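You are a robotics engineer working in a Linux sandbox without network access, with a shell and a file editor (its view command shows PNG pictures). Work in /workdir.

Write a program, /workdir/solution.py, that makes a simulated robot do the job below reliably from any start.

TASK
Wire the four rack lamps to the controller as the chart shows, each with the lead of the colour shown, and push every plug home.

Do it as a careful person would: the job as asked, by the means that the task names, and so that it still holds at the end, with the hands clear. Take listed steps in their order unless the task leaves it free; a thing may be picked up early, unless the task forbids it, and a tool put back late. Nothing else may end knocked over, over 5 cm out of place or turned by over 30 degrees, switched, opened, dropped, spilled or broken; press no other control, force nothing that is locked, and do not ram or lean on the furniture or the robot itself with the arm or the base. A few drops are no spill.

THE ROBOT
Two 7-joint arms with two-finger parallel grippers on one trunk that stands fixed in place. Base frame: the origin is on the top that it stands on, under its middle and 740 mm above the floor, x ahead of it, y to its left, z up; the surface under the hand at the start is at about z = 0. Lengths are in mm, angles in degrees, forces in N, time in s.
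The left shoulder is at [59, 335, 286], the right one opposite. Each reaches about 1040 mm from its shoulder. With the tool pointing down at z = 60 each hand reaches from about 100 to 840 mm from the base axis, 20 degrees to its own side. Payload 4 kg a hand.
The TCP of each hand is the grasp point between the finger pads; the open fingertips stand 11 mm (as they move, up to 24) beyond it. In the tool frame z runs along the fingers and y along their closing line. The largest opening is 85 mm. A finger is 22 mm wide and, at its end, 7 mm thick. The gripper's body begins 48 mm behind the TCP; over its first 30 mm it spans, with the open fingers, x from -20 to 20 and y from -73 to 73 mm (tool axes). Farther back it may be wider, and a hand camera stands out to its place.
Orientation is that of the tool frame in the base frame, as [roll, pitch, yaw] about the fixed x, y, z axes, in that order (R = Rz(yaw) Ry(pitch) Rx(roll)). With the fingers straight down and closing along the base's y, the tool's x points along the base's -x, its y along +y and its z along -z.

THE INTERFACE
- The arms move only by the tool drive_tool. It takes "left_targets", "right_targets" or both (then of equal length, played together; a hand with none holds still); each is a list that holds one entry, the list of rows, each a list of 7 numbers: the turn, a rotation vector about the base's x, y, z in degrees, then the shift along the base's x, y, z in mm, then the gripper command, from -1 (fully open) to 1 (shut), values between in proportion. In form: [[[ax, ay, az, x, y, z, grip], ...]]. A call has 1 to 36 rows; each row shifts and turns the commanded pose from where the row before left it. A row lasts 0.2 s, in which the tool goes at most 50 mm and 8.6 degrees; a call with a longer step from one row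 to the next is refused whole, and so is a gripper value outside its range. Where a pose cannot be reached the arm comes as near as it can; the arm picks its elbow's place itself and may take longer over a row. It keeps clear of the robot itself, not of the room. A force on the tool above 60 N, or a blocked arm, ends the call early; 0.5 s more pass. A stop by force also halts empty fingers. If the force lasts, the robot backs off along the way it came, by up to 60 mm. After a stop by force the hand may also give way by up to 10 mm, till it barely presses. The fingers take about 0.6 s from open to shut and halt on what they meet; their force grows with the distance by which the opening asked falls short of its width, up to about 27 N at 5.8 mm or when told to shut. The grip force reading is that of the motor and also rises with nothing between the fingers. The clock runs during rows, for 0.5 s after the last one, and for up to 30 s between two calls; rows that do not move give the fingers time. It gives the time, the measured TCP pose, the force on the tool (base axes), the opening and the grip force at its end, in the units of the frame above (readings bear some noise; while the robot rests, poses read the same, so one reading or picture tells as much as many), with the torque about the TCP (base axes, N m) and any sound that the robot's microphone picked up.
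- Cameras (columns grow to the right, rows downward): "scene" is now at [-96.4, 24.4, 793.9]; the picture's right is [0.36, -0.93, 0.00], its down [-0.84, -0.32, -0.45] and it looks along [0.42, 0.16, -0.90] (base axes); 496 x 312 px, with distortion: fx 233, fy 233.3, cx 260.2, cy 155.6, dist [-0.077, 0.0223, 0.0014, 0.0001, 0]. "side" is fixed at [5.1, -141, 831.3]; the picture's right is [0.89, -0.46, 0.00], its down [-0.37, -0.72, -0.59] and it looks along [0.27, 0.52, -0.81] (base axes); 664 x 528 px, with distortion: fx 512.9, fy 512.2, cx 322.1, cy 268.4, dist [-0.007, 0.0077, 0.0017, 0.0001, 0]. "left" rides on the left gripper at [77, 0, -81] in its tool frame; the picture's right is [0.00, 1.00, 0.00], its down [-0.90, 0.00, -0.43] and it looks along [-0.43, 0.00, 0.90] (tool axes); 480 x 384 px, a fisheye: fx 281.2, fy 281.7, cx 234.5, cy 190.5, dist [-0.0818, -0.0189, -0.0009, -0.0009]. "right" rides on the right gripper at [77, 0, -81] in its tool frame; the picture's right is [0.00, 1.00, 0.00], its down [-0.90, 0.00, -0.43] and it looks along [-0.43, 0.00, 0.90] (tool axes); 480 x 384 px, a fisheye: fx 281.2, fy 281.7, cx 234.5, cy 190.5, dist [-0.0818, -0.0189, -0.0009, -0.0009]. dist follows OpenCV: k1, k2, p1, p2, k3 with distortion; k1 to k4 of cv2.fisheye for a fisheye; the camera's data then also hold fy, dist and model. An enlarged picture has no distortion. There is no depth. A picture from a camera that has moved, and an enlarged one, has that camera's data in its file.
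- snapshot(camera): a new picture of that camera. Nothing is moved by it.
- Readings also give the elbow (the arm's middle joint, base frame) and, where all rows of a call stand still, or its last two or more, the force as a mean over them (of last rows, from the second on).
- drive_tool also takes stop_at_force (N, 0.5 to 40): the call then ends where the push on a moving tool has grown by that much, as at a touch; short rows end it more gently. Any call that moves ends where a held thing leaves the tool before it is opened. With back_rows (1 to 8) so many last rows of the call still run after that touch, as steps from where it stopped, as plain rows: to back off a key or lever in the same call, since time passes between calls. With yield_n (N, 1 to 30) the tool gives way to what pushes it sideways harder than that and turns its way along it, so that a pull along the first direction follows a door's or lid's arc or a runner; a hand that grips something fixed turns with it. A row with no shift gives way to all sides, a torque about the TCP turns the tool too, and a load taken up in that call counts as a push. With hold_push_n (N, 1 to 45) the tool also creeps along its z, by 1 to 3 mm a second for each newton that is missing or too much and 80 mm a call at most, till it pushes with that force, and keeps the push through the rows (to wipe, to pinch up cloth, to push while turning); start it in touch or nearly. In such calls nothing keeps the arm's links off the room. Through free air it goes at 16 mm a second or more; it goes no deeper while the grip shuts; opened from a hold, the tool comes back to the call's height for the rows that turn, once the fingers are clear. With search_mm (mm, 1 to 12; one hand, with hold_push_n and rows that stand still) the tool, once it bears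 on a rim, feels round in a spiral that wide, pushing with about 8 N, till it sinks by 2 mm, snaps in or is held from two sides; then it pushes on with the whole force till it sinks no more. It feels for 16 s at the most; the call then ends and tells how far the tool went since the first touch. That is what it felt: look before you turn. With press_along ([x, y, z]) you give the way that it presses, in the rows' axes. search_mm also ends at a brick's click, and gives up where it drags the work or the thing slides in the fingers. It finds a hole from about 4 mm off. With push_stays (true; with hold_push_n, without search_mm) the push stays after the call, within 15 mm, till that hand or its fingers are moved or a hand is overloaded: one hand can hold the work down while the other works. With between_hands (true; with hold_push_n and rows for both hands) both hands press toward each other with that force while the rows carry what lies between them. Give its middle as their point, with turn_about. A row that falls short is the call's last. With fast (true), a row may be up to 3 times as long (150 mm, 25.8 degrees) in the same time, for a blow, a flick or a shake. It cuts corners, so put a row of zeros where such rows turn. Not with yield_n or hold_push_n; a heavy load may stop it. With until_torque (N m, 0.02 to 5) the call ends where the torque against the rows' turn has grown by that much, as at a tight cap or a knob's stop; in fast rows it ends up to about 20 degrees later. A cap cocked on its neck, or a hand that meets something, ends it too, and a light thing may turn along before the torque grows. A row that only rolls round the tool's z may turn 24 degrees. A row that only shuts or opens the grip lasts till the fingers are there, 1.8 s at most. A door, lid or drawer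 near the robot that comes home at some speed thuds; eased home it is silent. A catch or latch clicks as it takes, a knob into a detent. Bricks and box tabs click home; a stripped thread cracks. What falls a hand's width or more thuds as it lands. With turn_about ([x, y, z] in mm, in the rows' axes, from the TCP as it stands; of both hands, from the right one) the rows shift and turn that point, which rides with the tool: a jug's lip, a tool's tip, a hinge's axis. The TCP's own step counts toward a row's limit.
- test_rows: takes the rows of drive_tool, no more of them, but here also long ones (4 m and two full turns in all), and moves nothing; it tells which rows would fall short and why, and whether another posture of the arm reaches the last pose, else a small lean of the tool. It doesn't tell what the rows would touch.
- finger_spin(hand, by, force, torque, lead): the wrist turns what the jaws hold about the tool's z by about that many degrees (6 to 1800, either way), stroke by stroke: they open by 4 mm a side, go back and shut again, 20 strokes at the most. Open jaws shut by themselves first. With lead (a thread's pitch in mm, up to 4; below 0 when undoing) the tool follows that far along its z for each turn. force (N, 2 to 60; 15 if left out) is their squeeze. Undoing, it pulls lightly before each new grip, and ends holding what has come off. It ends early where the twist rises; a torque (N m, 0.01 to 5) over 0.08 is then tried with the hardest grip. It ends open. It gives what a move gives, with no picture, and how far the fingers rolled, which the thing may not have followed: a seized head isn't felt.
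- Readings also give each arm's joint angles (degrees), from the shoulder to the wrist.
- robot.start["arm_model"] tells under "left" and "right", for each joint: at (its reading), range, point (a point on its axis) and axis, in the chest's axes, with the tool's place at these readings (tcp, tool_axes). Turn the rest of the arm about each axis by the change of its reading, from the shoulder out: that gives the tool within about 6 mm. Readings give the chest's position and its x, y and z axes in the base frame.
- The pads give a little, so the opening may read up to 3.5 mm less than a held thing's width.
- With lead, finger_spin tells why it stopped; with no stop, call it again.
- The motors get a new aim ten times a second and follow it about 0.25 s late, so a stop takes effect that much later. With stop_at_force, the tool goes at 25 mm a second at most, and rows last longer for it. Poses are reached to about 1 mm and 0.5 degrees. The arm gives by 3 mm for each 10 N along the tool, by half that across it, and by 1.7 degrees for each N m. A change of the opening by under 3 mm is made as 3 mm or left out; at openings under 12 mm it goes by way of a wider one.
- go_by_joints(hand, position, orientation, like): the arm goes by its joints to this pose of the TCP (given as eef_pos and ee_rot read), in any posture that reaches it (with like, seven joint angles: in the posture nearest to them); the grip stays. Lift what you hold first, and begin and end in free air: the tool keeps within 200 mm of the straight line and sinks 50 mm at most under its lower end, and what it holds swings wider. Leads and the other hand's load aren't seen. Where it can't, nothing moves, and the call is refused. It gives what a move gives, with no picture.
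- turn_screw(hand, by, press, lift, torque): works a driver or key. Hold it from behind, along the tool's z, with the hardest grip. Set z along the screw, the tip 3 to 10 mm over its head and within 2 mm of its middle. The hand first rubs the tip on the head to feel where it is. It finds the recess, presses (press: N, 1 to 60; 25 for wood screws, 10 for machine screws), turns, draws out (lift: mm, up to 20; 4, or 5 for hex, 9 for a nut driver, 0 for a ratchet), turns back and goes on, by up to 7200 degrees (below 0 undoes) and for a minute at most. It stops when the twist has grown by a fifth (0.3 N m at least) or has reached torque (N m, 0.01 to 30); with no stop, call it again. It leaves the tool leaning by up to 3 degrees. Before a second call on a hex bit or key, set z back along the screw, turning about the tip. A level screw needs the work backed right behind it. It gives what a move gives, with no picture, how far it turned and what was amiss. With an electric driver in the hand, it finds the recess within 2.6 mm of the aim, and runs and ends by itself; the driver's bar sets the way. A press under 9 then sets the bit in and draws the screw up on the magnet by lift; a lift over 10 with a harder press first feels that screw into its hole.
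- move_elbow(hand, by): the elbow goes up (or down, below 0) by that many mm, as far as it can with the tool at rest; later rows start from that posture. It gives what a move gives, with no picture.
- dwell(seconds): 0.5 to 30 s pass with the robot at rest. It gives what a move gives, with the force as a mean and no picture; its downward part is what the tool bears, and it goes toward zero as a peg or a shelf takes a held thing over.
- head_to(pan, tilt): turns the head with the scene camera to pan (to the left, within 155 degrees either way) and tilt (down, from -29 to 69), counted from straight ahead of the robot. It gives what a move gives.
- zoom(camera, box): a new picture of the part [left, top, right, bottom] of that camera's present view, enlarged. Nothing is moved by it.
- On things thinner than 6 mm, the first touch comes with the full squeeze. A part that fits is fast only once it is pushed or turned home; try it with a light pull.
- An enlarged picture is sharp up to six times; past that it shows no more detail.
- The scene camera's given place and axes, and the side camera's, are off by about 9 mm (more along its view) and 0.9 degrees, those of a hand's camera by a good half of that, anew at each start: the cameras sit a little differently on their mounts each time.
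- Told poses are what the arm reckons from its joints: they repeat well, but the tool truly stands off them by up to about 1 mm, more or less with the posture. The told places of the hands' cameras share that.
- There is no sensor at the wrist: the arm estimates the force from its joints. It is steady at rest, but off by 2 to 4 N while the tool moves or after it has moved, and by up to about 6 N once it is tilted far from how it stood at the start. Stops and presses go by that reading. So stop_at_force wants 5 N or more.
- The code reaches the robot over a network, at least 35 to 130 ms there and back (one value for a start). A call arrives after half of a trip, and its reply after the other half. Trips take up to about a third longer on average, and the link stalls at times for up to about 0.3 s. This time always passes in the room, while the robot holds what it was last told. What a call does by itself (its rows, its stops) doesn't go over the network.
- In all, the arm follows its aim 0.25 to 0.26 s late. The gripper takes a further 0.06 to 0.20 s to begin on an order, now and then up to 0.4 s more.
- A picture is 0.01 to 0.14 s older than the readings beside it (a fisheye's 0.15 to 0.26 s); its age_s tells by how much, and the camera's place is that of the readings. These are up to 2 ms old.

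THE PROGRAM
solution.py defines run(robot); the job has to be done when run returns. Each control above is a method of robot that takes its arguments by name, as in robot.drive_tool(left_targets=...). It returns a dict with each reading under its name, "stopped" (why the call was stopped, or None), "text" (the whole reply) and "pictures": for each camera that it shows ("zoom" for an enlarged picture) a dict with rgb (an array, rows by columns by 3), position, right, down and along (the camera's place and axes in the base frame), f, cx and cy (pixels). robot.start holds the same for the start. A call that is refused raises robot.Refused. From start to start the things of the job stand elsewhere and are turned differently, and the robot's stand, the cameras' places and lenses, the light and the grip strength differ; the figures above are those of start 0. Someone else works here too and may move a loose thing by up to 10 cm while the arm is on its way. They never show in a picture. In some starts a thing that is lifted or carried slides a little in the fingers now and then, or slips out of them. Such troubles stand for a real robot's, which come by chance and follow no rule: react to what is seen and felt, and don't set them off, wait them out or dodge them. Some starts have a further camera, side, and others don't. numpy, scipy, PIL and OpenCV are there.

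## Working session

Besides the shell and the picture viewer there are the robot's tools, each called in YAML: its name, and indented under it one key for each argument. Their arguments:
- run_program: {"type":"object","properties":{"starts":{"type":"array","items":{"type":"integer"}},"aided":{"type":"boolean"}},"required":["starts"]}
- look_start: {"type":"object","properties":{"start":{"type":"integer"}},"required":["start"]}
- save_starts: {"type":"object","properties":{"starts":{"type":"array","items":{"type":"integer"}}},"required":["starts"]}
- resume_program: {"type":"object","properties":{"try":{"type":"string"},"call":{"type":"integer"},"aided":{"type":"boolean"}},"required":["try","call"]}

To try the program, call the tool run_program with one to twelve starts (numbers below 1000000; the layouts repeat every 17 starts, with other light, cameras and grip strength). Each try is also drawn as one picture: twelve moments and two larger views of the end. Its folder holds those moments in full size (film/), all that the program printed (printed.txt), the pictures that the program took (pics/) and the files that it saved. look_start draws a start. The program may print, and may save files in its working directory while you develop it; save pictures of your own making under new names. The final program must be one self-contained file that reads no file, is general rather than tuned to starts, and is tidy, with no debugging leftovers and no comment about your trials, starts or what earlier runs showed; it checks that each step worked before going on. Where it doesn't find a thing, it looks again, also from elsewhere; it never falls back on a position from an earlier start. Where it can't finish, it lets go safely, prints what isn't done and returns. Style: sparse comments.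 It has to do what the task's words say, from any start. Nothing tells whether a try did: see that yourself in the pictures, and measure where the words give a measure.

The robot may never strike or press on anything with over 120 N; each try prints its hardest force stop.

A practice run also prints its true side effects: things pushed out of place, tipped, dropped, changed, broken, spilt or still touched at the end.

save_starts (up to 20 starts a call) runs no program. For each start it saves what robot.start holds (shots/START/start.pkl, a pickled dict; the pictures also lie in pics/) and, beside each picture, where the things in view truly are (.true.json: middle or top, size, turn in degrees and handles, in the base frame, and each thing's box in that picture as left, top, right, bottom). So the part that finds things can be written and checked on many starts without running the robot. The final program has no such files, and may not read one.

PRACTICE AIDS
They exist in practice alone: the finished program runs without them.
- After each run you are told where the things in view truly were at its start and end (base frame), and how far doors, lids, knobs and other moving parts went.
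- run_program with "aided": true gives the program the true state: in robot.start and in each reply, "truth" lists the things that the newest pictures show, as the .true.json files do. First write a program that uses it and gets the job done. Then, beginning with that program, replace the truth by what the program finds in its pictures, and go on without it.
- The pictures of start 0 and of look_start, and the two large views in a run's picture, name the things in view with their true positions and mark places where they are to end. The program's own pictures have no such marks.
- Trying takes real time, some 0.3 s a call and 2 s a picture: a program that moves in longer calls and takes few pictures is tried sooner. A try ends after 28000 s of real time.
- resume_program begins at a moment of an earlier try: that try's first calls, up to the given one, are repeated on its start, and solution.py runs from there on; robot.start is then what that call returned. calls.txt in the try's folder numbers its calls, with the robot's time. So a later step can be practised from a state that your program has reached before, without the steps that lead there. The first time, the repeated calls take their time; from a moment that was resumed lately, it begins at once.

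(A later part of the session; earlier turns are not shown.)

```bash
cd /workdir && cat src/c_rack.py src/d_plugs.py
```

```text
# ---------------------------------------------------------------- lamps, controller and chart

def find_domes(view):
    hsv = cv2.cvtColor(view.rgb, cv2.COLOR_RGB2HSV_FULL).astype(float)
    mask = (hsv[..., 0] > 12) & (hsv[..., 0] < 32) & (hsv[..., 1] > 130) & (hsv[..., 2] > 90)
    mask = cv2.morphologyEx(mask.astype(np.uint8), cv2.MORPH_CLOSE, np.ones((3, 3)))
    k = max(3, int(view.focal[0] / 850 * 14) | 1)
    mask = cv2.morphologyEx(mask, cv2.MORPH_OPEN, cv2.getStructuringElement(cv2.MORPH_ELLIPSE, (k, k)))
    _, _, stats, centres = cv2.connectedComponentsWithStats(mask)
    found = []
    for stat, centre in zip(stats[1:], centres[1:]):
        p = view.at_height(centre, DOME_HEIGHT)
        area = stat[4] * (view.pose.to_local(p)[2] / view.focal[0]) ** 2
        if 500 < area < 2600 and 300 < p[0] < 600:
            found.append(p)
    return found


def face_picture(view, pose, half_width, low, high, scale):
    """Upright grey picture of the face that holds a socket, and the places of its pixels."""
    y, z = np.meshgrid(np.arange(half_width, -half_width - 0.01, -1 / scale), np.arange(high, low - 0.01, -1 / scale))
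    points = pose.to_world(np.dstack([0 * y, y, z]))
    return view.sample(view.rgb.mean(axis=2, dtype=np.float32), points), points


def match_sockets(view, pose, framed, count, reach):
    """Pixels of the best-matching sockets near the pose, with their scores."""
    y, z = np.meshgrid(np.linspace(-10, 10, 81), np.linspace(-7.5, 7.5, 61))
    outside = np.maximum(np.abs(y) - MOUTH[0] / 2, np.abs(z) - MOUTH[1] / 2)
    pattern = np.exp(-((outside - 0.35) / 0.7) ** 2) if framed else np.clip(outside + 0.5, 0, 1)
    face, points = face_picture(view, pose, reach[0] + 10, -reach[1] - 7.5, reach[1] + 7.5, 4)
    score = cv2.matchTemplate(cv2.GaussianBlur(face, (0, 0), 1), pattern.astype(np.float32), cv2.TM_CCOEFF_NORMED)
    points = points[30:-30, 40:-40]
    score[~view.sees(points, 10 * view.focal[0] / np.linalg.norm(pose.p - view.pose.p))] = 0
    pixels, scores = [], []
    for _ in range(count):
        row, column = np.unravel_index(score.argmax(), score.shape)
        pixels.append(view.project(points[row, column]))
        scores.append(float(score[row, column]))
        score[max(row - 80, 0):row + 80, max(column - 80, 0):column + 80] = 0
    return np.array(pixels), np.array(scores)


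def peak_place(profile):
    k = int(np.clip(np.argmax(profile), 1, len(profile) - 2))
    a, b, c = profile[k - 1:k + 2]
    return k + np.clip((a - c) / min(2 * (a - 2 * b + c), -1e-9), -1, 1)


def centre_socket(view, pose, pixel):
    """The pixel of the middle of a socket's mouth, from its four edges."""
    pose = Pose(view.at_height(pixel, pose.p[2]), pose.R)
    face, _ = face_picture(view, pose, 10, -10, 10, 10)
    offsets = []
    for profile, half in ((face[70:131].mean(axis=0), MOUTH[0] / 2), (face[:, 50:151].mean(axis=1), MOUTH[1] / 2)):
        edge, slope = round(half * 10), np.gradient(ndimage.gaussian_filter1d(profile, 1.5))
        offsets.append((peak_place(-slope[88 - edge:113 - edge]) + peak_place(slope[88 + edge:113 + edge]) - 24) / 20)
    return view.project(pose.to_world([0, -offsets[0], -offsets[1]]))


def sight_socket(view, pose, framed, reach=(8, 10)):
    pixels, scores = match_sockets(view, pose, framed, 1, reach)
    return centre_socket(view, pose, pixels[0]) if scores[0] > 0.6 else None


def discover_sockets(view, guess, framed, count, width):
    """Places of a box's sockets from left to right, given its place only roughly."""
    tries = [match_sockets(view, guess.shifted(guess.R[:, 0] * depth), framed, count, (width, 45))
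             for depth in (-36, -24, -12, 0, 12, 24, 36)]
    pixels, scores = max(tries, key=lambda t: t[1].sum())
    places = view.at_height(pixels, SOCKET_HEIGHT)
    if scores.min() < 0.6 or np.ptp(guess.to_local(places)[:, 0]) > 25:
        return None
    return places[np.argsort(-guess.to_local(places)[:, 1])]


def glyph(patch, light, after_word=False):
    """The light or dark number in a grey patch, cut out and brought to one size."""
    patch = patch if light else -patch
    low, high = np.percentile(patch, [35, 95])
    ink = np.clip((patch - low) / max(high - low, 1e-3), 0, 1).astype(np.float32)
    _, labels, stats, _ = cv2.connectedComponentsWithStats((ink > 0.5).astype(np.uint8))
    height, width = ink.shape
    letters = [k for k, (x, y, w, h, area) in enumerate(stats) if k and h > 0.3 * height and w > 0.35 * h
               and area > 0.15 * h * h and 0 < x < width - w and 0 < y < height - h]
    if not letters:
        return None
    mask = np.isin(labels, letters)
    columns = np.flatnonzero(mask.any(axis=0))
    if after_word and len(columns) > 1:
        columns = columns[np.diff(columns).argmax() + 1:]
    rows = np.flatnonzero(mask[:, columns[0]:].any(axis=1))
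    word = cv2.resize(ink[rows[0]:rows[-1] + 1, columns[0]:columns[-1] + 1], (40, 32), interpolation=cv2.INTER_AREA)
    word = cv2.GaussianBlur(word, (0, 0), 1.5)
    return unit((word - word.mean()).ravel())


def read_number(view, pose, framed):
    """The number over a socket, as a glyph."""
    return glyph(face_picture(view, pose, 14 if framed else 24, 9, 41, 5)[0], framed)


def find_bars(view, bench):
    """The ends of the chart's coloured bars: left and right pixel for each colour."""
    bars = {}
    light = cv2.dilate(view.rgb.min(axis=2), np.ones((5, 5)))
    for name, share in colour_shares(view.rgb, bench).items():
        _, labels, stats, _ = cv2.connectedComponentsWithStats((share > 0.5).astype(np.uint8))
        best = 0
        for k in np.flatnonzero(stats[1:, 4] > view.focal[0] ** 2 / 3000) + 1:
            pixels = np.argwhere(labels == k)[:, ::-1].astype(float)
            spreads, ways = np.linalg.eigh(np.cov(pixels.T))
            way, (width, length) = ways[:, 1] * np.sign(ways[0, 1]), np.sqrt(12 * spreads)
            middle = pixels.mean(axis=0)
            beside = np.round(middle + np.outer([-1.3, 1.3], ways[:, 0]) * width).astype(int)
            beside = np.clip(beside, 0, view.size - 1)
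            paper = light[beside[:, 1], beside[:, 0]].min() > 0.6 * np.percentile(light, 95)
            if paper and way[0] > 0.6 and length > 4 * width and len(pixels) > max(best, 0.8 * width * length):
                best, bars[name] = len(pixels), middle + np.outer([-0.5, 0.5], way) * length
    return bars


def read_chart(view, bench):
    """For each colour, the glyphs of the port's and the rack's number."""
    bars = find_bars(view, bench)
    if len(bars) < len(COLOURS):
        return None
    order = sorted(bars, key=lambda name: bars[name][:, 1].mean())
    grid = np.array([[(x, 100 * row) for x in (0, 300)] for row in range(len(order))], float)
    mapping, _ = cv2.findHomography(grid.reshape(-1, 2), np.vstack([bars[name] for name in order]))
    grey, rows = view.rgb.mean(axis=2, dtype=np.float32), {}
    for row, name in enumerate(order):
        words = []
        for left, right, light in ((-225, 0, True), (305, 580, False)):
            x, y = np.meshgrid(np.arange(left, right, 0.7), np.arange(-31, 31, 0.7) + 100 * row)
            uv = cv2.perspectiveTransform(np.dstack([x, y]), mapping).astype(np.float32)
            words.append(glyph(cv2.remap(grey, uv[..., 0], uv[..., 1], cv2.INTER_CUBIC), light, True))
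        rows[name] = words
    return rows


def pair_up(wanted, present):
    """For each wanted glyph the index of the present one that it is, or None if that is in doubt."""
    if any(g is None for g in (*wanted, *present)):
        return None
    likeness = np.array(wanted) @ np.array(present).T
    orders = sorted(itertools.permutations(range(len(present))), key=lambda o: -np.trace(likeness[:, o]))
    best, second = (np.diag(likeness[:, o]) for o in orders[:2])
    return orders[0] if best.min() > 0.5 and best.sum() - second.sum() > 0.04 else None
# ---------------------------------------------------------------- plugs and cords

def chroma(rgb):
    rgb = rgb + 12 * BENCH_COLOUR
    return rgb / rgb.sum(axis=-1, keepdims=True)


def colour_shares(rgb, bench):
    """How much of each lead's colour a pixel holds: 0 on the bench and on grey, 1 on the lead."""
    off = chroma(rgb.astype(np.float32) * (BENCH_COLOUR / bench * bench.sum())) - BENCH_COLOUR
    shares = {}
    for name, colour in COLOURS.items():
        way = colour - BENCH_COLOUR
        along = off @ unit(way)
        across = np.sqrt(np.maximum((off ** 2).sum(axis=-1) - along ** 2, 0))
        stray = np.maximum(across - 0.2 * along - 0.035, 0)
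        shares[name] = np.clip((along - 4 * stray) / np.linalg.norm(way), 0, 1).astype(np.float32)
    return shares


def bench_colour(view):
    pixels = cv2.blur(view.rgb, (3, 3))[::3, ::3].reshape(-1, 3).astype(float)
    pixels = chroma(pixels[pixels.sum(axis=1) > 180])
    colour = BENCH_COLOUR
    for radius in (0.05, 0.035, 0.025):
        near = pixels[np.linalg.norm(pixels - colour, axis=1) < radius]
        colour = np.median(near, axis=0) if len(near) > 200 else colour
    return colour


def ring(x, radius):
    a = np.radians(np.arange(0, 360, 15))
    return np.column_stack([np.full(len(a), x), radius * np.cos(a), radius * np.sin(a)])


@functools.cache
def plug_parts():
    """Corner points of the plug's convex parts."""
    corners = np.array(list(itertools.product((-1, 1), repeat=3)))
    octant = unit(np.array([c for c in itertools.product(range(4), repeat=3) if sum(c) == 3], float))
    return {"body": np.vstack([c * (BODY / 2 - BODY_ROUNDING + BODY_ROUNDING * octant) for c in corners]),
            "relief": np.vstack([ring(-BODY[0] / 2, RELIEF_RADII[0]), ring(-TAIL, RELIEF_RADII[1])]),
            "nose": corners * NOSE / 2 + [BODY[0] / 2 + NOSE[0] / 2, 0, 0],
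            "cord": np.vstack([ring(-TAIL, CORD_RADIUS), ring(-TAIL - 10, CORD_RADIUS)])}


def plug_pattern(heading, sight):
    """Weights for matching a plug on a map with 1 mm pixels, seen along the given direction."""
    masks = {}
    for name, points in plug_parts().items():
        points = points @ axes(heading).T
        flat = points[:, :2] - points[:, 2:] * sight[:2] / sight[2]
        hull = cv2.convexHull(np.round((flat[:, ::-1] + 42) * 16).astype(np.int32))
        masks[name] = cv2.fillConvexPoly(np.zeros((85, 85), np.uint8), hull, 1, shift=4)
    coloured = masks["body"] | masks["relief"]
    if axes(heading)[:, 0] @ sight < 0:
        coloured &= ~masks["nose"]
    inner = cv2.erode(coloured, np.ones((2, 2)))
    around = cv2.dilate(coloured, np.ones((9, 9))) & ~cv2.dilate(coloured | masks["cord"], np.ones((2, 2)))
    weights = inner + 0.5 * (masks["cord"] & ~inner) - 0.5 * around - 0.7 * (masks["nose"] & ~coloured)
    return (weights / weights[weights > 0].sum()).astype(np.float32)


def match_plug(view, share, near, reach, headings=range(0, 360, 8)):
    """The best-matching pose of a lying plug near a place, and its score."""
    span = np.arange(-reach - 42, reach + 43)
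    x, y = np.meshgrid(near[0] + span, near[1] + span, indexing="ij")
    patch = np.minimum(view.sample(share, np.dstack([x, y, np.full(x.shape, near[2])])) / 0.7, 1)
    best = (None, -1.0)
    for heading in headings:
        score = cv2.matchTemplate(patch, plug_pattern(heading, near - view.pose.p), cv2.TM_CCORR)
        if score.max() > best[1]:
            i, j = np.unravel_index(score.argmax(), score.shape)
            best = Pose(near + [i - reach, j - reach, 0], axes(heading)), float(score.max())
    return best


def outline(view, pose):
    """Points of the plug's coloured outline in its own frame, and the outward normals in the picture."""
    hulls = {}
    for name, points in plug_parts().items():
        uv = view.project(pose.to_world(points))
        order = cv2.convexHull(uv.astype(np.float32), returnPoints=False)[:, 0]
        side = np.roll(uv[order], -1, axis=0) - uv[order]
        hulls[name] = points[order], uv[order], unit(side[:, ::-1] * [1, -1]), np.linalg.norm(side, axis=1)
    mm = view.focal[0] / view.pose.to_local(pose.p)[2]
    nose_in_front = pose.to_local(view.pose.p)[0] > BODY[0] / 2
    found = []
    for name, others in (("body", ["relief", "cord"] + ["nose"] * int(nose_in_front)), ("relief", ["body", "cord"])):
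        corners, _, normals, lengths = hulls[name]
        ends = np.cumsum(lengths)
        at = np.arange(0, ends[-1], 0.7 * mm)
        k = np.searchsorted(ends, at)
        part = ((ends[k] - at) / lengths[k])[:, None]
        points = corners[k] * part + np.roll(corners, -1, axis=0)[k] * (1 - part)
        uv = view.project(pose.to_world(points))
        free = view.sees(pose.to_world(points), 3)
        for other in others:
            free &= ((uv[:, None] - hulls[other][1]) * hulls[other][2]).sum(axis=2).max(axis=1) > 0.7 * mm
        found.append((points[free], normals[k][free]))
    return *map(np.vstack, zip(*found)), mm


def find_edges(view, share, pose, reach):
    """Where the picture shows the outline: model points, their normals and pixels, and weights."""
    points, normals, mm = outline(view, pose)
    uv = view.project(pose.to_world(points))
    steps = np.arange(-reach - 0.6, reach + 0.61, 0.1)
    grid = uv[:, None] + normals[:, None] * steps[:, None] * mm
    profiles = ndimage.map_coordinates(share, [grid[..., 1], grid[..., 0]], order=1, mode="nearest")
    fall = -ndimage.gaussian_filter1d(profiles, max(2.5, 12 / mm), axis=1, order=1) * max(6.5, 32 / mm)
    fall *= 1 - 0.5 * (steps / steps[-1]) ** 2
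    shifts = steps[0] + 0.1 * np.array([peak_place(f) for f in fall])
    return points, normals / mm, uv + normals * shifts[:, None] * mm, np.clip(fall.max(axis=1) / 0.25, 0, 1) ** 2


def fit_plug(view, share, prior, spread, start=None, gripped=False):
    """Fits the plug's outline to the picture. Gives the pose and the share of the outline that fits.

    spread tells how far the pose may lie from the prior, along and about the prior's axes. The last
    two unknowns are how much thinner the plug looks: all round, and where the pads cover its sides.
    """
    def pose_at(x):
        return prior @ Pose(x[:3], turn(x[3:6]))

    def misses(x):
        sides = (np.abs(points[:, 1]) > BODY[1] / 2 - 0.6) & (points[:, 0] > -BODY[0] / 2 - 0.1)
        return ((view.project(pose_at(x).to_world(points)) - uv) * normals).sum(axis=1) + x[6] + x[7] * sides

    offset = prior.inverse() @ (start or prior)
    x, spread = np.r_[offset.p, rotvec(offset.R), 0.0, 0.0], np.r_[spread, 0.1, 1.0 if gripped else 0.01]
    for reach in (4.0, 2.5, 1.5, 1.0, 1.0):
        points, normals, uv, strength = find_edges(view, share, pose_at(x), reach)
        if len(strength) < 30:
            return prior, 0.0
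        for _ in range(4):
            miss = misses(x)
            J = np.column_stack([(misses(x + d) - miss) / 1e-3 for d in 1e-3 * np.eye(8)])
            weights = strength / (1 + (miss / (0.25 * reach)) ** 2) ** 2 / (0.35 * reach) ** 2
            x = x - np.linalg.solve(J.T * weights @ J + np.diag(spread ** -2.0), J.T * weights @ miss + x / spread ** 2)
    return pose_at(x), float(np.mean(strength * (np.abs(misses(x)) < 0.45)))


def silhouette(view, pose, margin):
    """Mask of the pixels that a plug covers."""
    mask = np.zeros(view.rgb.shape[:2], np.uint8)
    for points in plug_parts().values():
        uv = np.clip(view.project(pose.to_world(points)), -5000, 5000)
        cv2.fillConvexPoly(mask, cv2.convexHull(np.round(uv).astype(np.int32)), 1)
    size = 2 * round(min(margin * view.focal[0] / np.linalg.norm(pose.p - view.pose.p), 30)) + 1
    return cv2.dilate(mask, np.ones((size, size))) > 0


@dataclass(eq=False)
class Plug:
    """A loose plug; with no score, it is only where the cord goes out of sight."""
    colour: str
    pose: Pose
    score: float

    def boxes(self):
        return [(self.pose, BODY / 2), (self.pose.ahead(TIP - NOSE[0] / 2), NOSE / 2),
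                (self.pose.ahead(RELIEF_LENGTH / 2 - TAIL), np.array([RELIEF_LENGTH / 2, 4.0, 4.0]))]


def distinct(plugs):
    kept = []
    for plug in sorted(plugs, key=lambda p: -p.score):
        if all(np.linalg.norm(plug.pose.p - other.pose.p) > 13 for other in kept):
            kept.append(plug)
    return kept


class Sight:
    """A view with the leads' colours picked out."""

    def __init__(self, view, bench):
        self.view, self.shares = view, colour_shares(view.rgb, bench)
        self.leads = np.max(list(self.shares.values()), axis=0)

    def hide(self, colour, pose):
        self.shares[colour] = self.shares[colour] * ~silhouette(self.view, pose, 2.0)

    def read(self, image, points):
        points = np.asarray(points)
        return self.view.sample(image, points.reshape(-1, points.shape[-2], 3)).reshape(points.shape[:-1])

    def plugs(self, colour):
        """Likely plugs in a top view, the best first."""
        thick, found = cv2.blur(self.shares[colour], (12, 12)), []
        for _ in range(10):
            row, column = np.unravel_index(thick.argmax(), thick.shape)
            if thick[row, column] < 0.3:
                break
            cv2.circle(thick, (int(column), int(row)), 15, 0, -1)
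            pose, score = match_plug(self.view, self.shares[colour], self.view.at_height([column, row], BODY[2] / 2), 12)
            if score > 0.45:
                found.append(Plug(colour, pose, score))
        return distinct(found)

    def locate(self, plug, reach, turns):
        """The exact pose of a plug in a close view, or None."""
        share = self.shares[plug.colour]
        headings = plug.pose.heading + np.arange(-turns, turns + 1, 8)
        guess, score = match_plug(self.view, share, plug.pose.at_height(BODY[2] / 2).p, reach, headings)
        pose, support = fit_plug(self.view, share, guess.at_height(8.0), [6, 6, 4, 7, 9, 10], guess)
        log("  locate", plug.colour, desc(pose), round(score, 2), round(support, 2))  #D
        if support < 0.45 or score < 0.45 or pose.p[2] < 3:
            return None
        if pose.p[2] < BODY[2] / 2 + 0.3:
            return Pose(self.view.at_height(self.view.project(pose.p), BODY[2] / 2), axes(pose.heading))
        return Pose(pose.p, axes(pose.heading, pose.pitch))

    def follow_cord(self, colour, start, length):
        """Frames along a cord from the start on, each with its x pointing back along it."""
        frames, lost = [start], 0
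        turns = np.arange(-40, 41, 8.0)
        while len(frames) * CORD_STEP < length and lost < 6:
            here = frames[-1]
            ways = -direction(here.heading + turns)
            scores = self.read(self.shares[colour], here.p + ways[:, None] * np.arange(3, 17.0)[:, None]).mean(axis=1)
            k = np.argmax(scores * (1 - (turns / 90) ** 2)) if scores.max() > 0.15 else len(turns) // 2
            lost = lost + 1 if scores.max() < 0.15 else 0
            height = max(CORD_RADIUS, here.p[2] - 0.6 - 0.15 * max(here.p[2] - 7, 0))
            frames.append(Pose(here.p + CORD_STEP * ways[k], axes(here.heading + turns[k])).at_height(height))
        return frames[:len(frames) - lost]

    def centre_on_cord(self, colour, frame, reach):
        """The frame moved aside and turned to lie on its cord, and how well the cord shows there."""
        aside, angle = (g.ravel() for g in np.meshgrid(np.arange(-reach, reach + 0.1, 0.5), np.arange(-24, 25, 4.0)))
        places = frame.p + aside[:, None] * frame.R[:, 1]
        along, across = (g.ravel()[:, None] for g in np.meshgrid(np.arange(-12, 13, 3.0), (-1.5, 0, 1.5)))
        ways = direction(frame.heading + angle)[:, None]
        scores = self.read(self.shares[colour], places[:, None] + along * ways + across * np.cross(UP, ways)).mean(axis=1)
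        best = np.argmax(scores - 0.01 * np.abs(aside) - 0.001 * np.abs(angle))
        return Pose(places[best], axes(frame.heading + angle[best])), float(scores[best])

    def cord_ends(self, colour, seed):
        """Where a cord goes out of sight, both ways from a random point of it, as poses that point outwards."""
        rows, columns = np.nonzero(cv2.blur(self.shares[colour], (3, 3)) > 0.6)
        if not len(rows):
            return []
        k = np.random.default_rng(seed).integers(len(rows))
        place = self.view.at_height([columns[k], rows[k]], CORD_RADIUS)
        start, _ = max((self.centre_on_cord(colour, Pose(place, axes(h)), 2.0) for h in range(0, 180, 45)), key=lambda c: c[1])
        ends = [self.follow_cord(colour, Pose(start.p, axes(start.heading + turned)), 600)[-1] for turned in (0, 180)]
        return [Pose(end.p, axes(end.heading + 180)) for end in ends]

    @functools.cache
    def crowding(self, colour):
        """How thickly leads lie about each pixel of a top view; the given one counts less, as it will move."""
        return cv2.blur((self.leads > 0.3) - np.float32(0.5) * (self.shares[colour] > 0.3), (49, 49))

    def pieces(self, colour, bridges):
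        """Into how many pieces a lead is cut by what lies on it, not counting the given colours."""
        own = self.shares[colour] > 0.3
        joined = own | ndimage.binary_dilation(np.any([own & False] + [self.shares[c] > 0.3 for c in bridges], axis=0), iterations=2)
        labels, _ = ndimage.label(joined, np.ones((3, 3)))
        return int((np.bincount(labels[own]) > 40).sum())
```

```bash
cd /workdir && cat src/e_survey.py src/f_grasp.py
```

```text
# ---------------------------------------------------------------- survey

@dataclass(eq=False)
class Box:
    """A lamp or the controller; its frame lies between its sockets."""
    name: str
    pose: Pose
    count: int
    measured: bool = False


@dataclass(eq=False)
class Socket:
    box: Box
    index: int
    colour: str = ""
    number: np.ndarray = None
    plugged: bool = False

    @property
    def framed(self):
        return self.box.count > 1

    @property
    def pose(self):
        return self.box.pose.shifted(self.box.pose.R[:, 1] * PORT_PITCH * ((self.box.count - 1) / 2 - self.index))

    @property
    def home(self):
        """The pose of a plug that is pushed home."""
        return self.plug_at(NOSE[0])

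    def plug_at(self, depth):
        return self.pose.ahead(depth - TIP)

    def __str__(self):
        return f"port {self.index + 1} from the left" if self.framed else self.box.name


class Station:
    """The robot and the row of boxes: finds the sockets, calibrates the cameras on them and reads the chart."""

    # Heading, tilt, and how far the TCP stands back from a box, aside and above it.
    LOOKS = [(0, 10, 70, 0, 130), (0, 8, 40, 0, 75), (45, 5, 55, 0, 90), (20, 30, 40, 0, 60), (-25, 5, 45, 0, 85),
             (0, 8, 40, 50, 90), (0, 8, 40, -50, 90)]

    def __init__(self, robot):
        self.link, self.room = Link(robot), Room()
        self.head = Head(self.link)
        self.arms = [Arm(self.link, self.room, side) for side in ("left", "right")]
        self.boxes, self.sockets, self.sightings = [], [], []
        self.bench = {}
        self.working = list(self.arms)

    def use(self, arm=None):
        """Parks every other arm."""
        for other in self.working:
            if other is not arm:
                other.park()
        self.working = [arm] if arm else []

    def face_bench(self):
        self.head.turn_to(0.7 * heading_of([450, self.room.middle]), 58)

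    def survey(self):
        self.find_row()
        for arm in self.arms:
            self.measure_side(arm)
        for box, arm in itertools.product(self.boxes, self.arms):
            if not box.measured:
                self.inspect(arm, box, self.LOOKS[:3])
        if not all(box.measured for box in self.boxes):
            raise Trouble("not every socket was found")
        self.sightings = [(arm, picture, s, centre_socket(View(picture, arm.mount_error), s.pose, pixel))
                          for arm, picture, s, pixel in self.sightings]
        self.adjust()
        self.fill_room(0.0)
        self.use()
        self.calibrate_head()
        self.assign_colours()

    def find_row(self):
        domes = find_domes(self.head.view)
        for pan, tilt in ((10, 56), (30, 56), (-15, 56), (10, 42)):
            if len(domes) != 4:
                self.use()
                self.head.turn_to(pan, tilt)
                domes = find_domes(self.head.view)
        if len(domes) != 4:
            raise Trouble("the four lamps were not found")
        domes = np.array(sorted(domes, key=lambda p: -p[1]))
        R = axes(heading_of(domes[0] - domes[3]) - 90)
        faces = [Pose(p - R[:, 0] * LAMP_WIDTH / 2, R).at_height(SOCKET_HEIGHT) for p in domes]
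        self.boxes = [Box(f"lamp {k + 1} from the left", face, 1) for k, face in enumerate(faces)]
        self.boxes.insert(2, Box("the controller", Pose((faces[1].p + faces[2].p) / 2, R), 4))
        self.sockets = [Socket(box, k) for box in self.boxes for k in range(box.count)]
        self.fill_room(20.0)

    def fill_room(self, doubt):
        room, row = self.room, self.boxes[2].pose.at_height(0)
        room.front, room.middle, room.left_bound = row.p[0] - doubt, row.p[1], max(550, self.boxes[0].pose.p[1] + 235)
        room.boxes = [(Pose(np.zeros(3), np.eye(3)), np.array([36.0, 36.0, 900.0]))]
        for box in self.boxes:
            width = LAMP_WIDTH if box.count == 1 else CONTROLLER_WIDTH
            middle = box.pose.at_height(0).ahead(LAMP_WIDTH / 2)
            room.boxes.append((middle, np.array([LAMP_WIDTH / 2, width / 2, BOX_HEIGHT]) + doubt))
            if box.count == 1:
                room.boxes.append((middle, np.array([21.0, 21.0, DOME_HEIGHT + 25]) + doubt))
        beyond = self.boxes[-1].pose.at_height(0).shifted(row.R[:, 1] * -290)
        room.boxes.append((beyond, np.array([300.0, 200.0, 70.0])))

    def viewpoint(self, arm, box, look):
        heading, tilt, back, aside, up = look
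        heading = box.pose.heading + (heading if arm.side == "left" else -heading)
        return Pose(box.pose.p + axes(heading) @ [-back, aside, up], hand_axes(heading, tilt))

    def measure_side(self, arm):
        """Calibrates the arm's camera on the innermost box that it reaches, and measures the boxes beyond."""
        calibrated = False
        for box in self.boxes[2::-1] if arm.side == "left" else self.boxes[2:]:
            if calibrated:
                self.inspect(arm, box, self.LOOKS[:1]) and self.inspect(arm, box, self.LOOKS[1:2])
            elif arm.spans([self.viewpoint(arm, box, look) for look in self.LOOKS[:4]]):
                calibrated = self.inspect(arm, box, self.LOOKS[:5] if box.count > 1 else self.LOOKS) >= 4

    def inspect(self, arm, box, looks):
        """Sights a box's sockets from several places. Tells how many of the looks found them."""
        sockets, good = [s for s in self.sockets if s.box is box], 0
        for look in looks:
            target = self.viewpoint(arm, box, look)
            if arm.least_cost([target]) > NO_WAY / 2:
                continue
            self.use(arm)
            if np.linalg.norm(arm.aim.p - target.p) > 150 or arm.way_cost([target]) > 8:
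                arm.travel([target])
            else:
                arm.go(target, rest=2)
            rough = not (box.measured and arm.mount_error.any())
            half = np.array([0, PORT_PITCH * (box.count - 1) / 2 + 30 + 25 * rough, 45 + 15 * rough])
            view = arm.look(box_corners(box.pose, half))
            if rough:
                places = discover_sockets(view, box.pose, box.count > 1, box.count, half[1])
                pixels = [] if places is None else view.project(places)
            else:
                pixels = [sight_socket(view, s.pose, s.framed, (16, 22)) for s in sockets]
            seen = [(arm, view.picture, s, pixel) for s, pixel in zip(sockets, pixels) if pixel is not None]
            if seen:
                self.sightings += seen
                box.measured, good = True, good + 1
                self.adjust()
        return good

    def adjust(self):
        """Fits the boxes' places and the errors of both hand cameras to all sightings."""
        views = [View(picture) for _, picture, _, _ in self.sightings]
        guesses = np.array([box.pose.p[:2] for box in self.boxes])

        def misses(x):
            for arm, error in zip(self.arms, x[:12].reshape(2, 6)):
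                arm.mount_error = error
            for box, place in zip(self.boxes, x[14:].reshape(-1, 2)):
                box.pose = Pose(np.r_[place, x[12]], axes(x[13]))
            known = [box.pose.p for box in self.boxes if box.measured]
            off_line = (known - np.mean(known, axis=0)) @ axes(x[13])[:, 0]
            parts = [x[:12] / np.tile([4, 4, 9, 0.6, 0.6, 0.6], 2), [(x[12] - SOCKET_HEIGHT) / 0.3, x[13] / 5],
                     (x[14:] - guesses.ravel()) / 100, off_line]
            for view, (arm, _, socket, pixel) in zip(views, self.sightings):
                view.correct(arm.mount_error)
                depth = view.pose.to_local(socket.pose.p)[2]
                parts.append((view.project(socket.pose.p) - pixel) * depth / view.focal / 0.3)
            return np.concatenate(parts)

        start = np.r_[*(arm.mount_error for arm in self.arms), SOCKET_HEIGHT, self.boxes[2].pose.heading, guesses.ravel()]
        rough = optimize.least_squares(misses, start, max_nfev=5).x
        misses(optimize.least_squares(misses, rough, loss="soft_l1", f_scale=3.0, max_nfev=10).x)

    def calibrate_head(self):
        """Corrects the scene camera by the lamps' domes, whose places are now known."""
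        self.face_bench()
        lamps = [box.pose for box in self.boxes if box.count == 1]
        domes = np.array([lamp.to_world([LAMP_WIDTH / 2, 0, DOME_HEIGHT - SOCKET_HEIGHT]) for lamp in lamps])
        view = self.head.look(np.vstack([domes + [0, 0, 60], domes - [250, 0, DOME_HEIGHT]]), 15)
        self.bench["head"] = bench_colour(view)
        found = np.reshape(find_domes(view), (-1, 3))
        distance = np.linalg.norm(found[:, None] - domes, axis=2)
        good = distance.min(axis=1) < 60
        if good.sum() < 3:
            raise Trouble("the lamps are hidden from the head camera")
        pixels, places = view.project(found[good]), domes[distance.argmin(axis=1)[good]]

        def misses(error):
            view.correct(error)
            return np.r_[error / [7, 7, 14, 0.9, 0.9, 0.9], (view.at_height(pixels, DOME_HEIGHT) - places).ravel()]

        self.head.mount_error = optimize.least_squares(misses, np.zeros(6)).x

    def assign_colours(self):
        """Reads the chart and matches its numbers with those over the sockets."""
        groups = [[s for s in self.sockets if s.framed == framed] for framed in (True, False)]
        for socket in self.sockets:
            views = [View(picture, arm.mount_error) for arm, picture, s, _ in self.sightings if s is socket]
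            glyphs = [g for g in (read_number(view, socket.pose, socket.framed) for view in views) if g is not None]
            socket.number = unit(np.median(glyphs, axis=0)) if glyphs else None
        behind = self.boxes[2].pose.at_height(140).ahead(200)
        for pan, tilt in ((None, None), (0, 45), (20, 40), (-20, 40)):
            if pan is not None:
                self.head.turn_to(heading_of(behind.p) + pan, tilt)
            wide = self.head.look(box_corners(behind, [110, 340, 140]))
            bars = find_bars(wide, self.bench["head"])
            if len(bars) < len(COLOURS):
                continue
            ends = np.vstack([(bar - bar.mean(axis=0)) * 3.3 + bar.mean(axis=0) for bar in bars.values()])
            close = self.head.look(wide.pose.p + 900 * wide.rays(ends), 8)
            for rows in filter(None, (read_chart(view, self.bench["head"]) for view in (close, wide))):
                orders = [pair_up([words[k] for words in rows.values()], [s.number for s in group])
                          for k, group in enumerate(groups)]
                if all(orders):
                    for group, order in zip(groups, orders):
                        for colour, k in zip(rows, order):
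                            group[k].colour = colour
                    return self.face_bench() if pan is not None else None
        raise Trouble("the chart could not be read")
# ---------------------------------------------------------------- grasps

# Where a plug can be gripped: how far ahead of the body's middle, its width there, and the cost.
GRIP_PLACES = [(-5, BODY[1], 0.0), (-9, BODY[1], 0.3), (0, BODY[1], 0.5), (-13, BODY[1], 1.5),
               (8, BODY[1], 1.5), (-18, BODY[1], 2.5), (17, BODY[1], 2.5), (27, NOSE[1], 3.0)]
OPENINGS = (31, 24, 20, 16)
ATTITUDES = [(tilt, lean, hand_axes(0, tilt, lean))
             for tilt in (12, 6, 22, 32, -5, -20) for lean in (0, -7, 7, -14, 14, -21, 21)]
FINGERTIP = 24.2
DEEPEST = 27.5


@dataclass
class Grasp:
    hand: Pose
    held: Pose  # the pose in the hand of the plug, or of the cord where it is pinched
    width: float
    opening: float
    cost: float
    behind: float = 0.0
    pluggable: bool = False

    @property
    def approach(self):
        """Where the hand looks from, where it lines up, and where it grips."""
        near = self.hand.shifted(-self.hand.R[:, 2] * 32)
        return [near.shifted(33 * UP), near, self.hand]

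    def upright_at(self, pose):
        """The hand, fingers straight down, that has the held thing at this place and heading."""
        R = hand_axes(pose.heading - heading_of(FINGERS_DOWN @ self.held.R[:, 0]))
        return Pose(pose.p - R @ self.held.p, R)


def plug_in_hand(along, tilt, depth):
    R = hand_axes(0, tilt)
    return Pose(np.array([along, 0, 0]) - R[:, 2] * depth, R).inverse()


def patch(xs, ys, z=0.0):
    return np.array([(x, y, z) for x in xs for y in ys], float)


def tip_drop(R, opening):
    """How far the lowest corner of the fingertips lies under the TCP."""
    return FINGERTIP * -R[2, 2] + 11 * abs(R[2, 0]) + (opening / 2 + 7) * abs(R[2, 1])


def swept(frame, width, opening):
    """Points on the bench that the fingers come down on, or close over."""
    beside = np.arange(width / 2 + 2, opening / 2 + 7.6, 1.0)
    return frame.to_world(patch(np.arange(-12, 12.1, 1.5), np.r_[beside, -beside])) * [1, 1, 0] + 4 * UP


def fits(room, grasp, boxes):
    """Whether the open hand gets to the grasp clear of the room and of the boxes."""
    points = np.vstack([grasp.hand.shifted(-grasp.hand.R[:, 2] * back).to_world(hand_outline(grasp.opening))
                        for back in (0, 10, 22, 40)])
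    return all(box_distance(points, *box).min() > 1 for box in boxes) and room.clearance(points) > 2.5


def crossings(plug, sight):
    """Where along the plug other leads' cords run over it."""
    others = np.max([share for colour, share in sight.shares.items() if colour != plug.colour], axis=0)
    along = np.arange(-TAIL, TIP, 1.0)
    top = plug.pose.to_world(patch(along, np.arange(-3, 3.1, 1.5), 8)).reshape(len(along), -1, 3)
    return along[(sight.read(others, top) > 0.3).mean(axis=1) > 0.3]


def body_grasps(room, plug, sight, boxes, pluggable_only):
    """Ways to take a plug by its sides, the best first."""
    clutter = sight.leads * ~(silhouette(sight.view, plug.pose, 2.0) & (sight.shares[plug.colour] > 0.1))
    crossed, options = crossings(plug, sight), []
    for (along, width, awkward), opening in itertools.product(GRIP_PLACES, OPENINGS):
        pluggable = -15 < along <= 0 and not np.any(crossed > along)
        if np.any(np.abs(crossed - along) < 12) or opening < width + 4 or pluggable_only and not pluggable:
            continue
        middle = plug.pose.ahead(along)
        tips = middle.to_world(patch((-10, 0, 10), np.outer((-1, 1), opening / 2 + np.array([0, 7])).ravel(), -1))
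        if room.clearance(tips, boxes) < 0.5:
            continue
        cords = min((sight.read(clutter, swept(middle, width, opening)) > 0.3).mean() / 0.04, 1.0)
        for (tilt, lean, attitude), floor in itertools.product(ATTITUDES, (1.5, 5.2)):
            R = plug.pose.R @ attitude
            depth = max(18.5, (floor - 0.08 * abs(lean) + tip_drop(R, opening) - middle.p[2]) / -R[2, 2])
            cost = awkward + ((31 - opening) / 9) ** 2 + abs(tilt - 12) / 8 + (lean / 10) ** 2
            cost += max(depth - 21, 0) ** 2 / 8 + cords * (2 if floor > 5 else 14)
            if depth < DEEPEST - 0.5 - (BODY[1] - width):
                hand = Pose(middle.p - R[:, 2] * depth, R)
                options.append((cost, along, tilt, lean, depth, hand, width, opening, pluggable))
    taken = set()
    for cost, along, tilt, lean, depth, hand, width, opening, pluggable in sorted(options, key=lambda o: o[0]):
        kind = (tilt, lean, 0 if pluggable else along)
        if kind not in taken:
            grasp = Grasp(hand, plug_in_hand(along, tilt, depth), width, opening, cost, 0.0, pluggable)
            if fits(room, grasp, boxes):
                taken.add(kind)
                yield grasp


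def pinches(room, sight, frame, behind, boxes):
    """The best way to pinch a cord at a frame, for either heading of the hand."""
    width = 2 * CORD_RADIUS + (1.5 if behind < TAIL + 15 else 0)
    costs = {opening: 2 + behind / 30 + (20 - opening) / 6 + 100 * (sight.read(sight.leads, swept(frame, width, opening)) > 0.3).mean()
             for opening in (20, 11)}
    for backwards in (0, 180):
        options = []
        for (opening, cost), lean, tilt in itertools.product(costs.items(), (0, -9, 9), (0, 15)):
            R = hand_axes(frame.heading + backwards, tilt, lean)
            hand = Pose(frame.p - R[:, 2] * (tip_drop(R, 6) - frame.p[2]) / -R[2, 2], R)
            options.append(Grasp(hand, hand.inverse() @ frame, width, opening, cost + tilt / 15 + abs(lean) / 4, behind))
        yield from itertools.islice((g for g in sorted(options, key=lambda g: g.cost) if fits(room, g, boxes)), 1)
```

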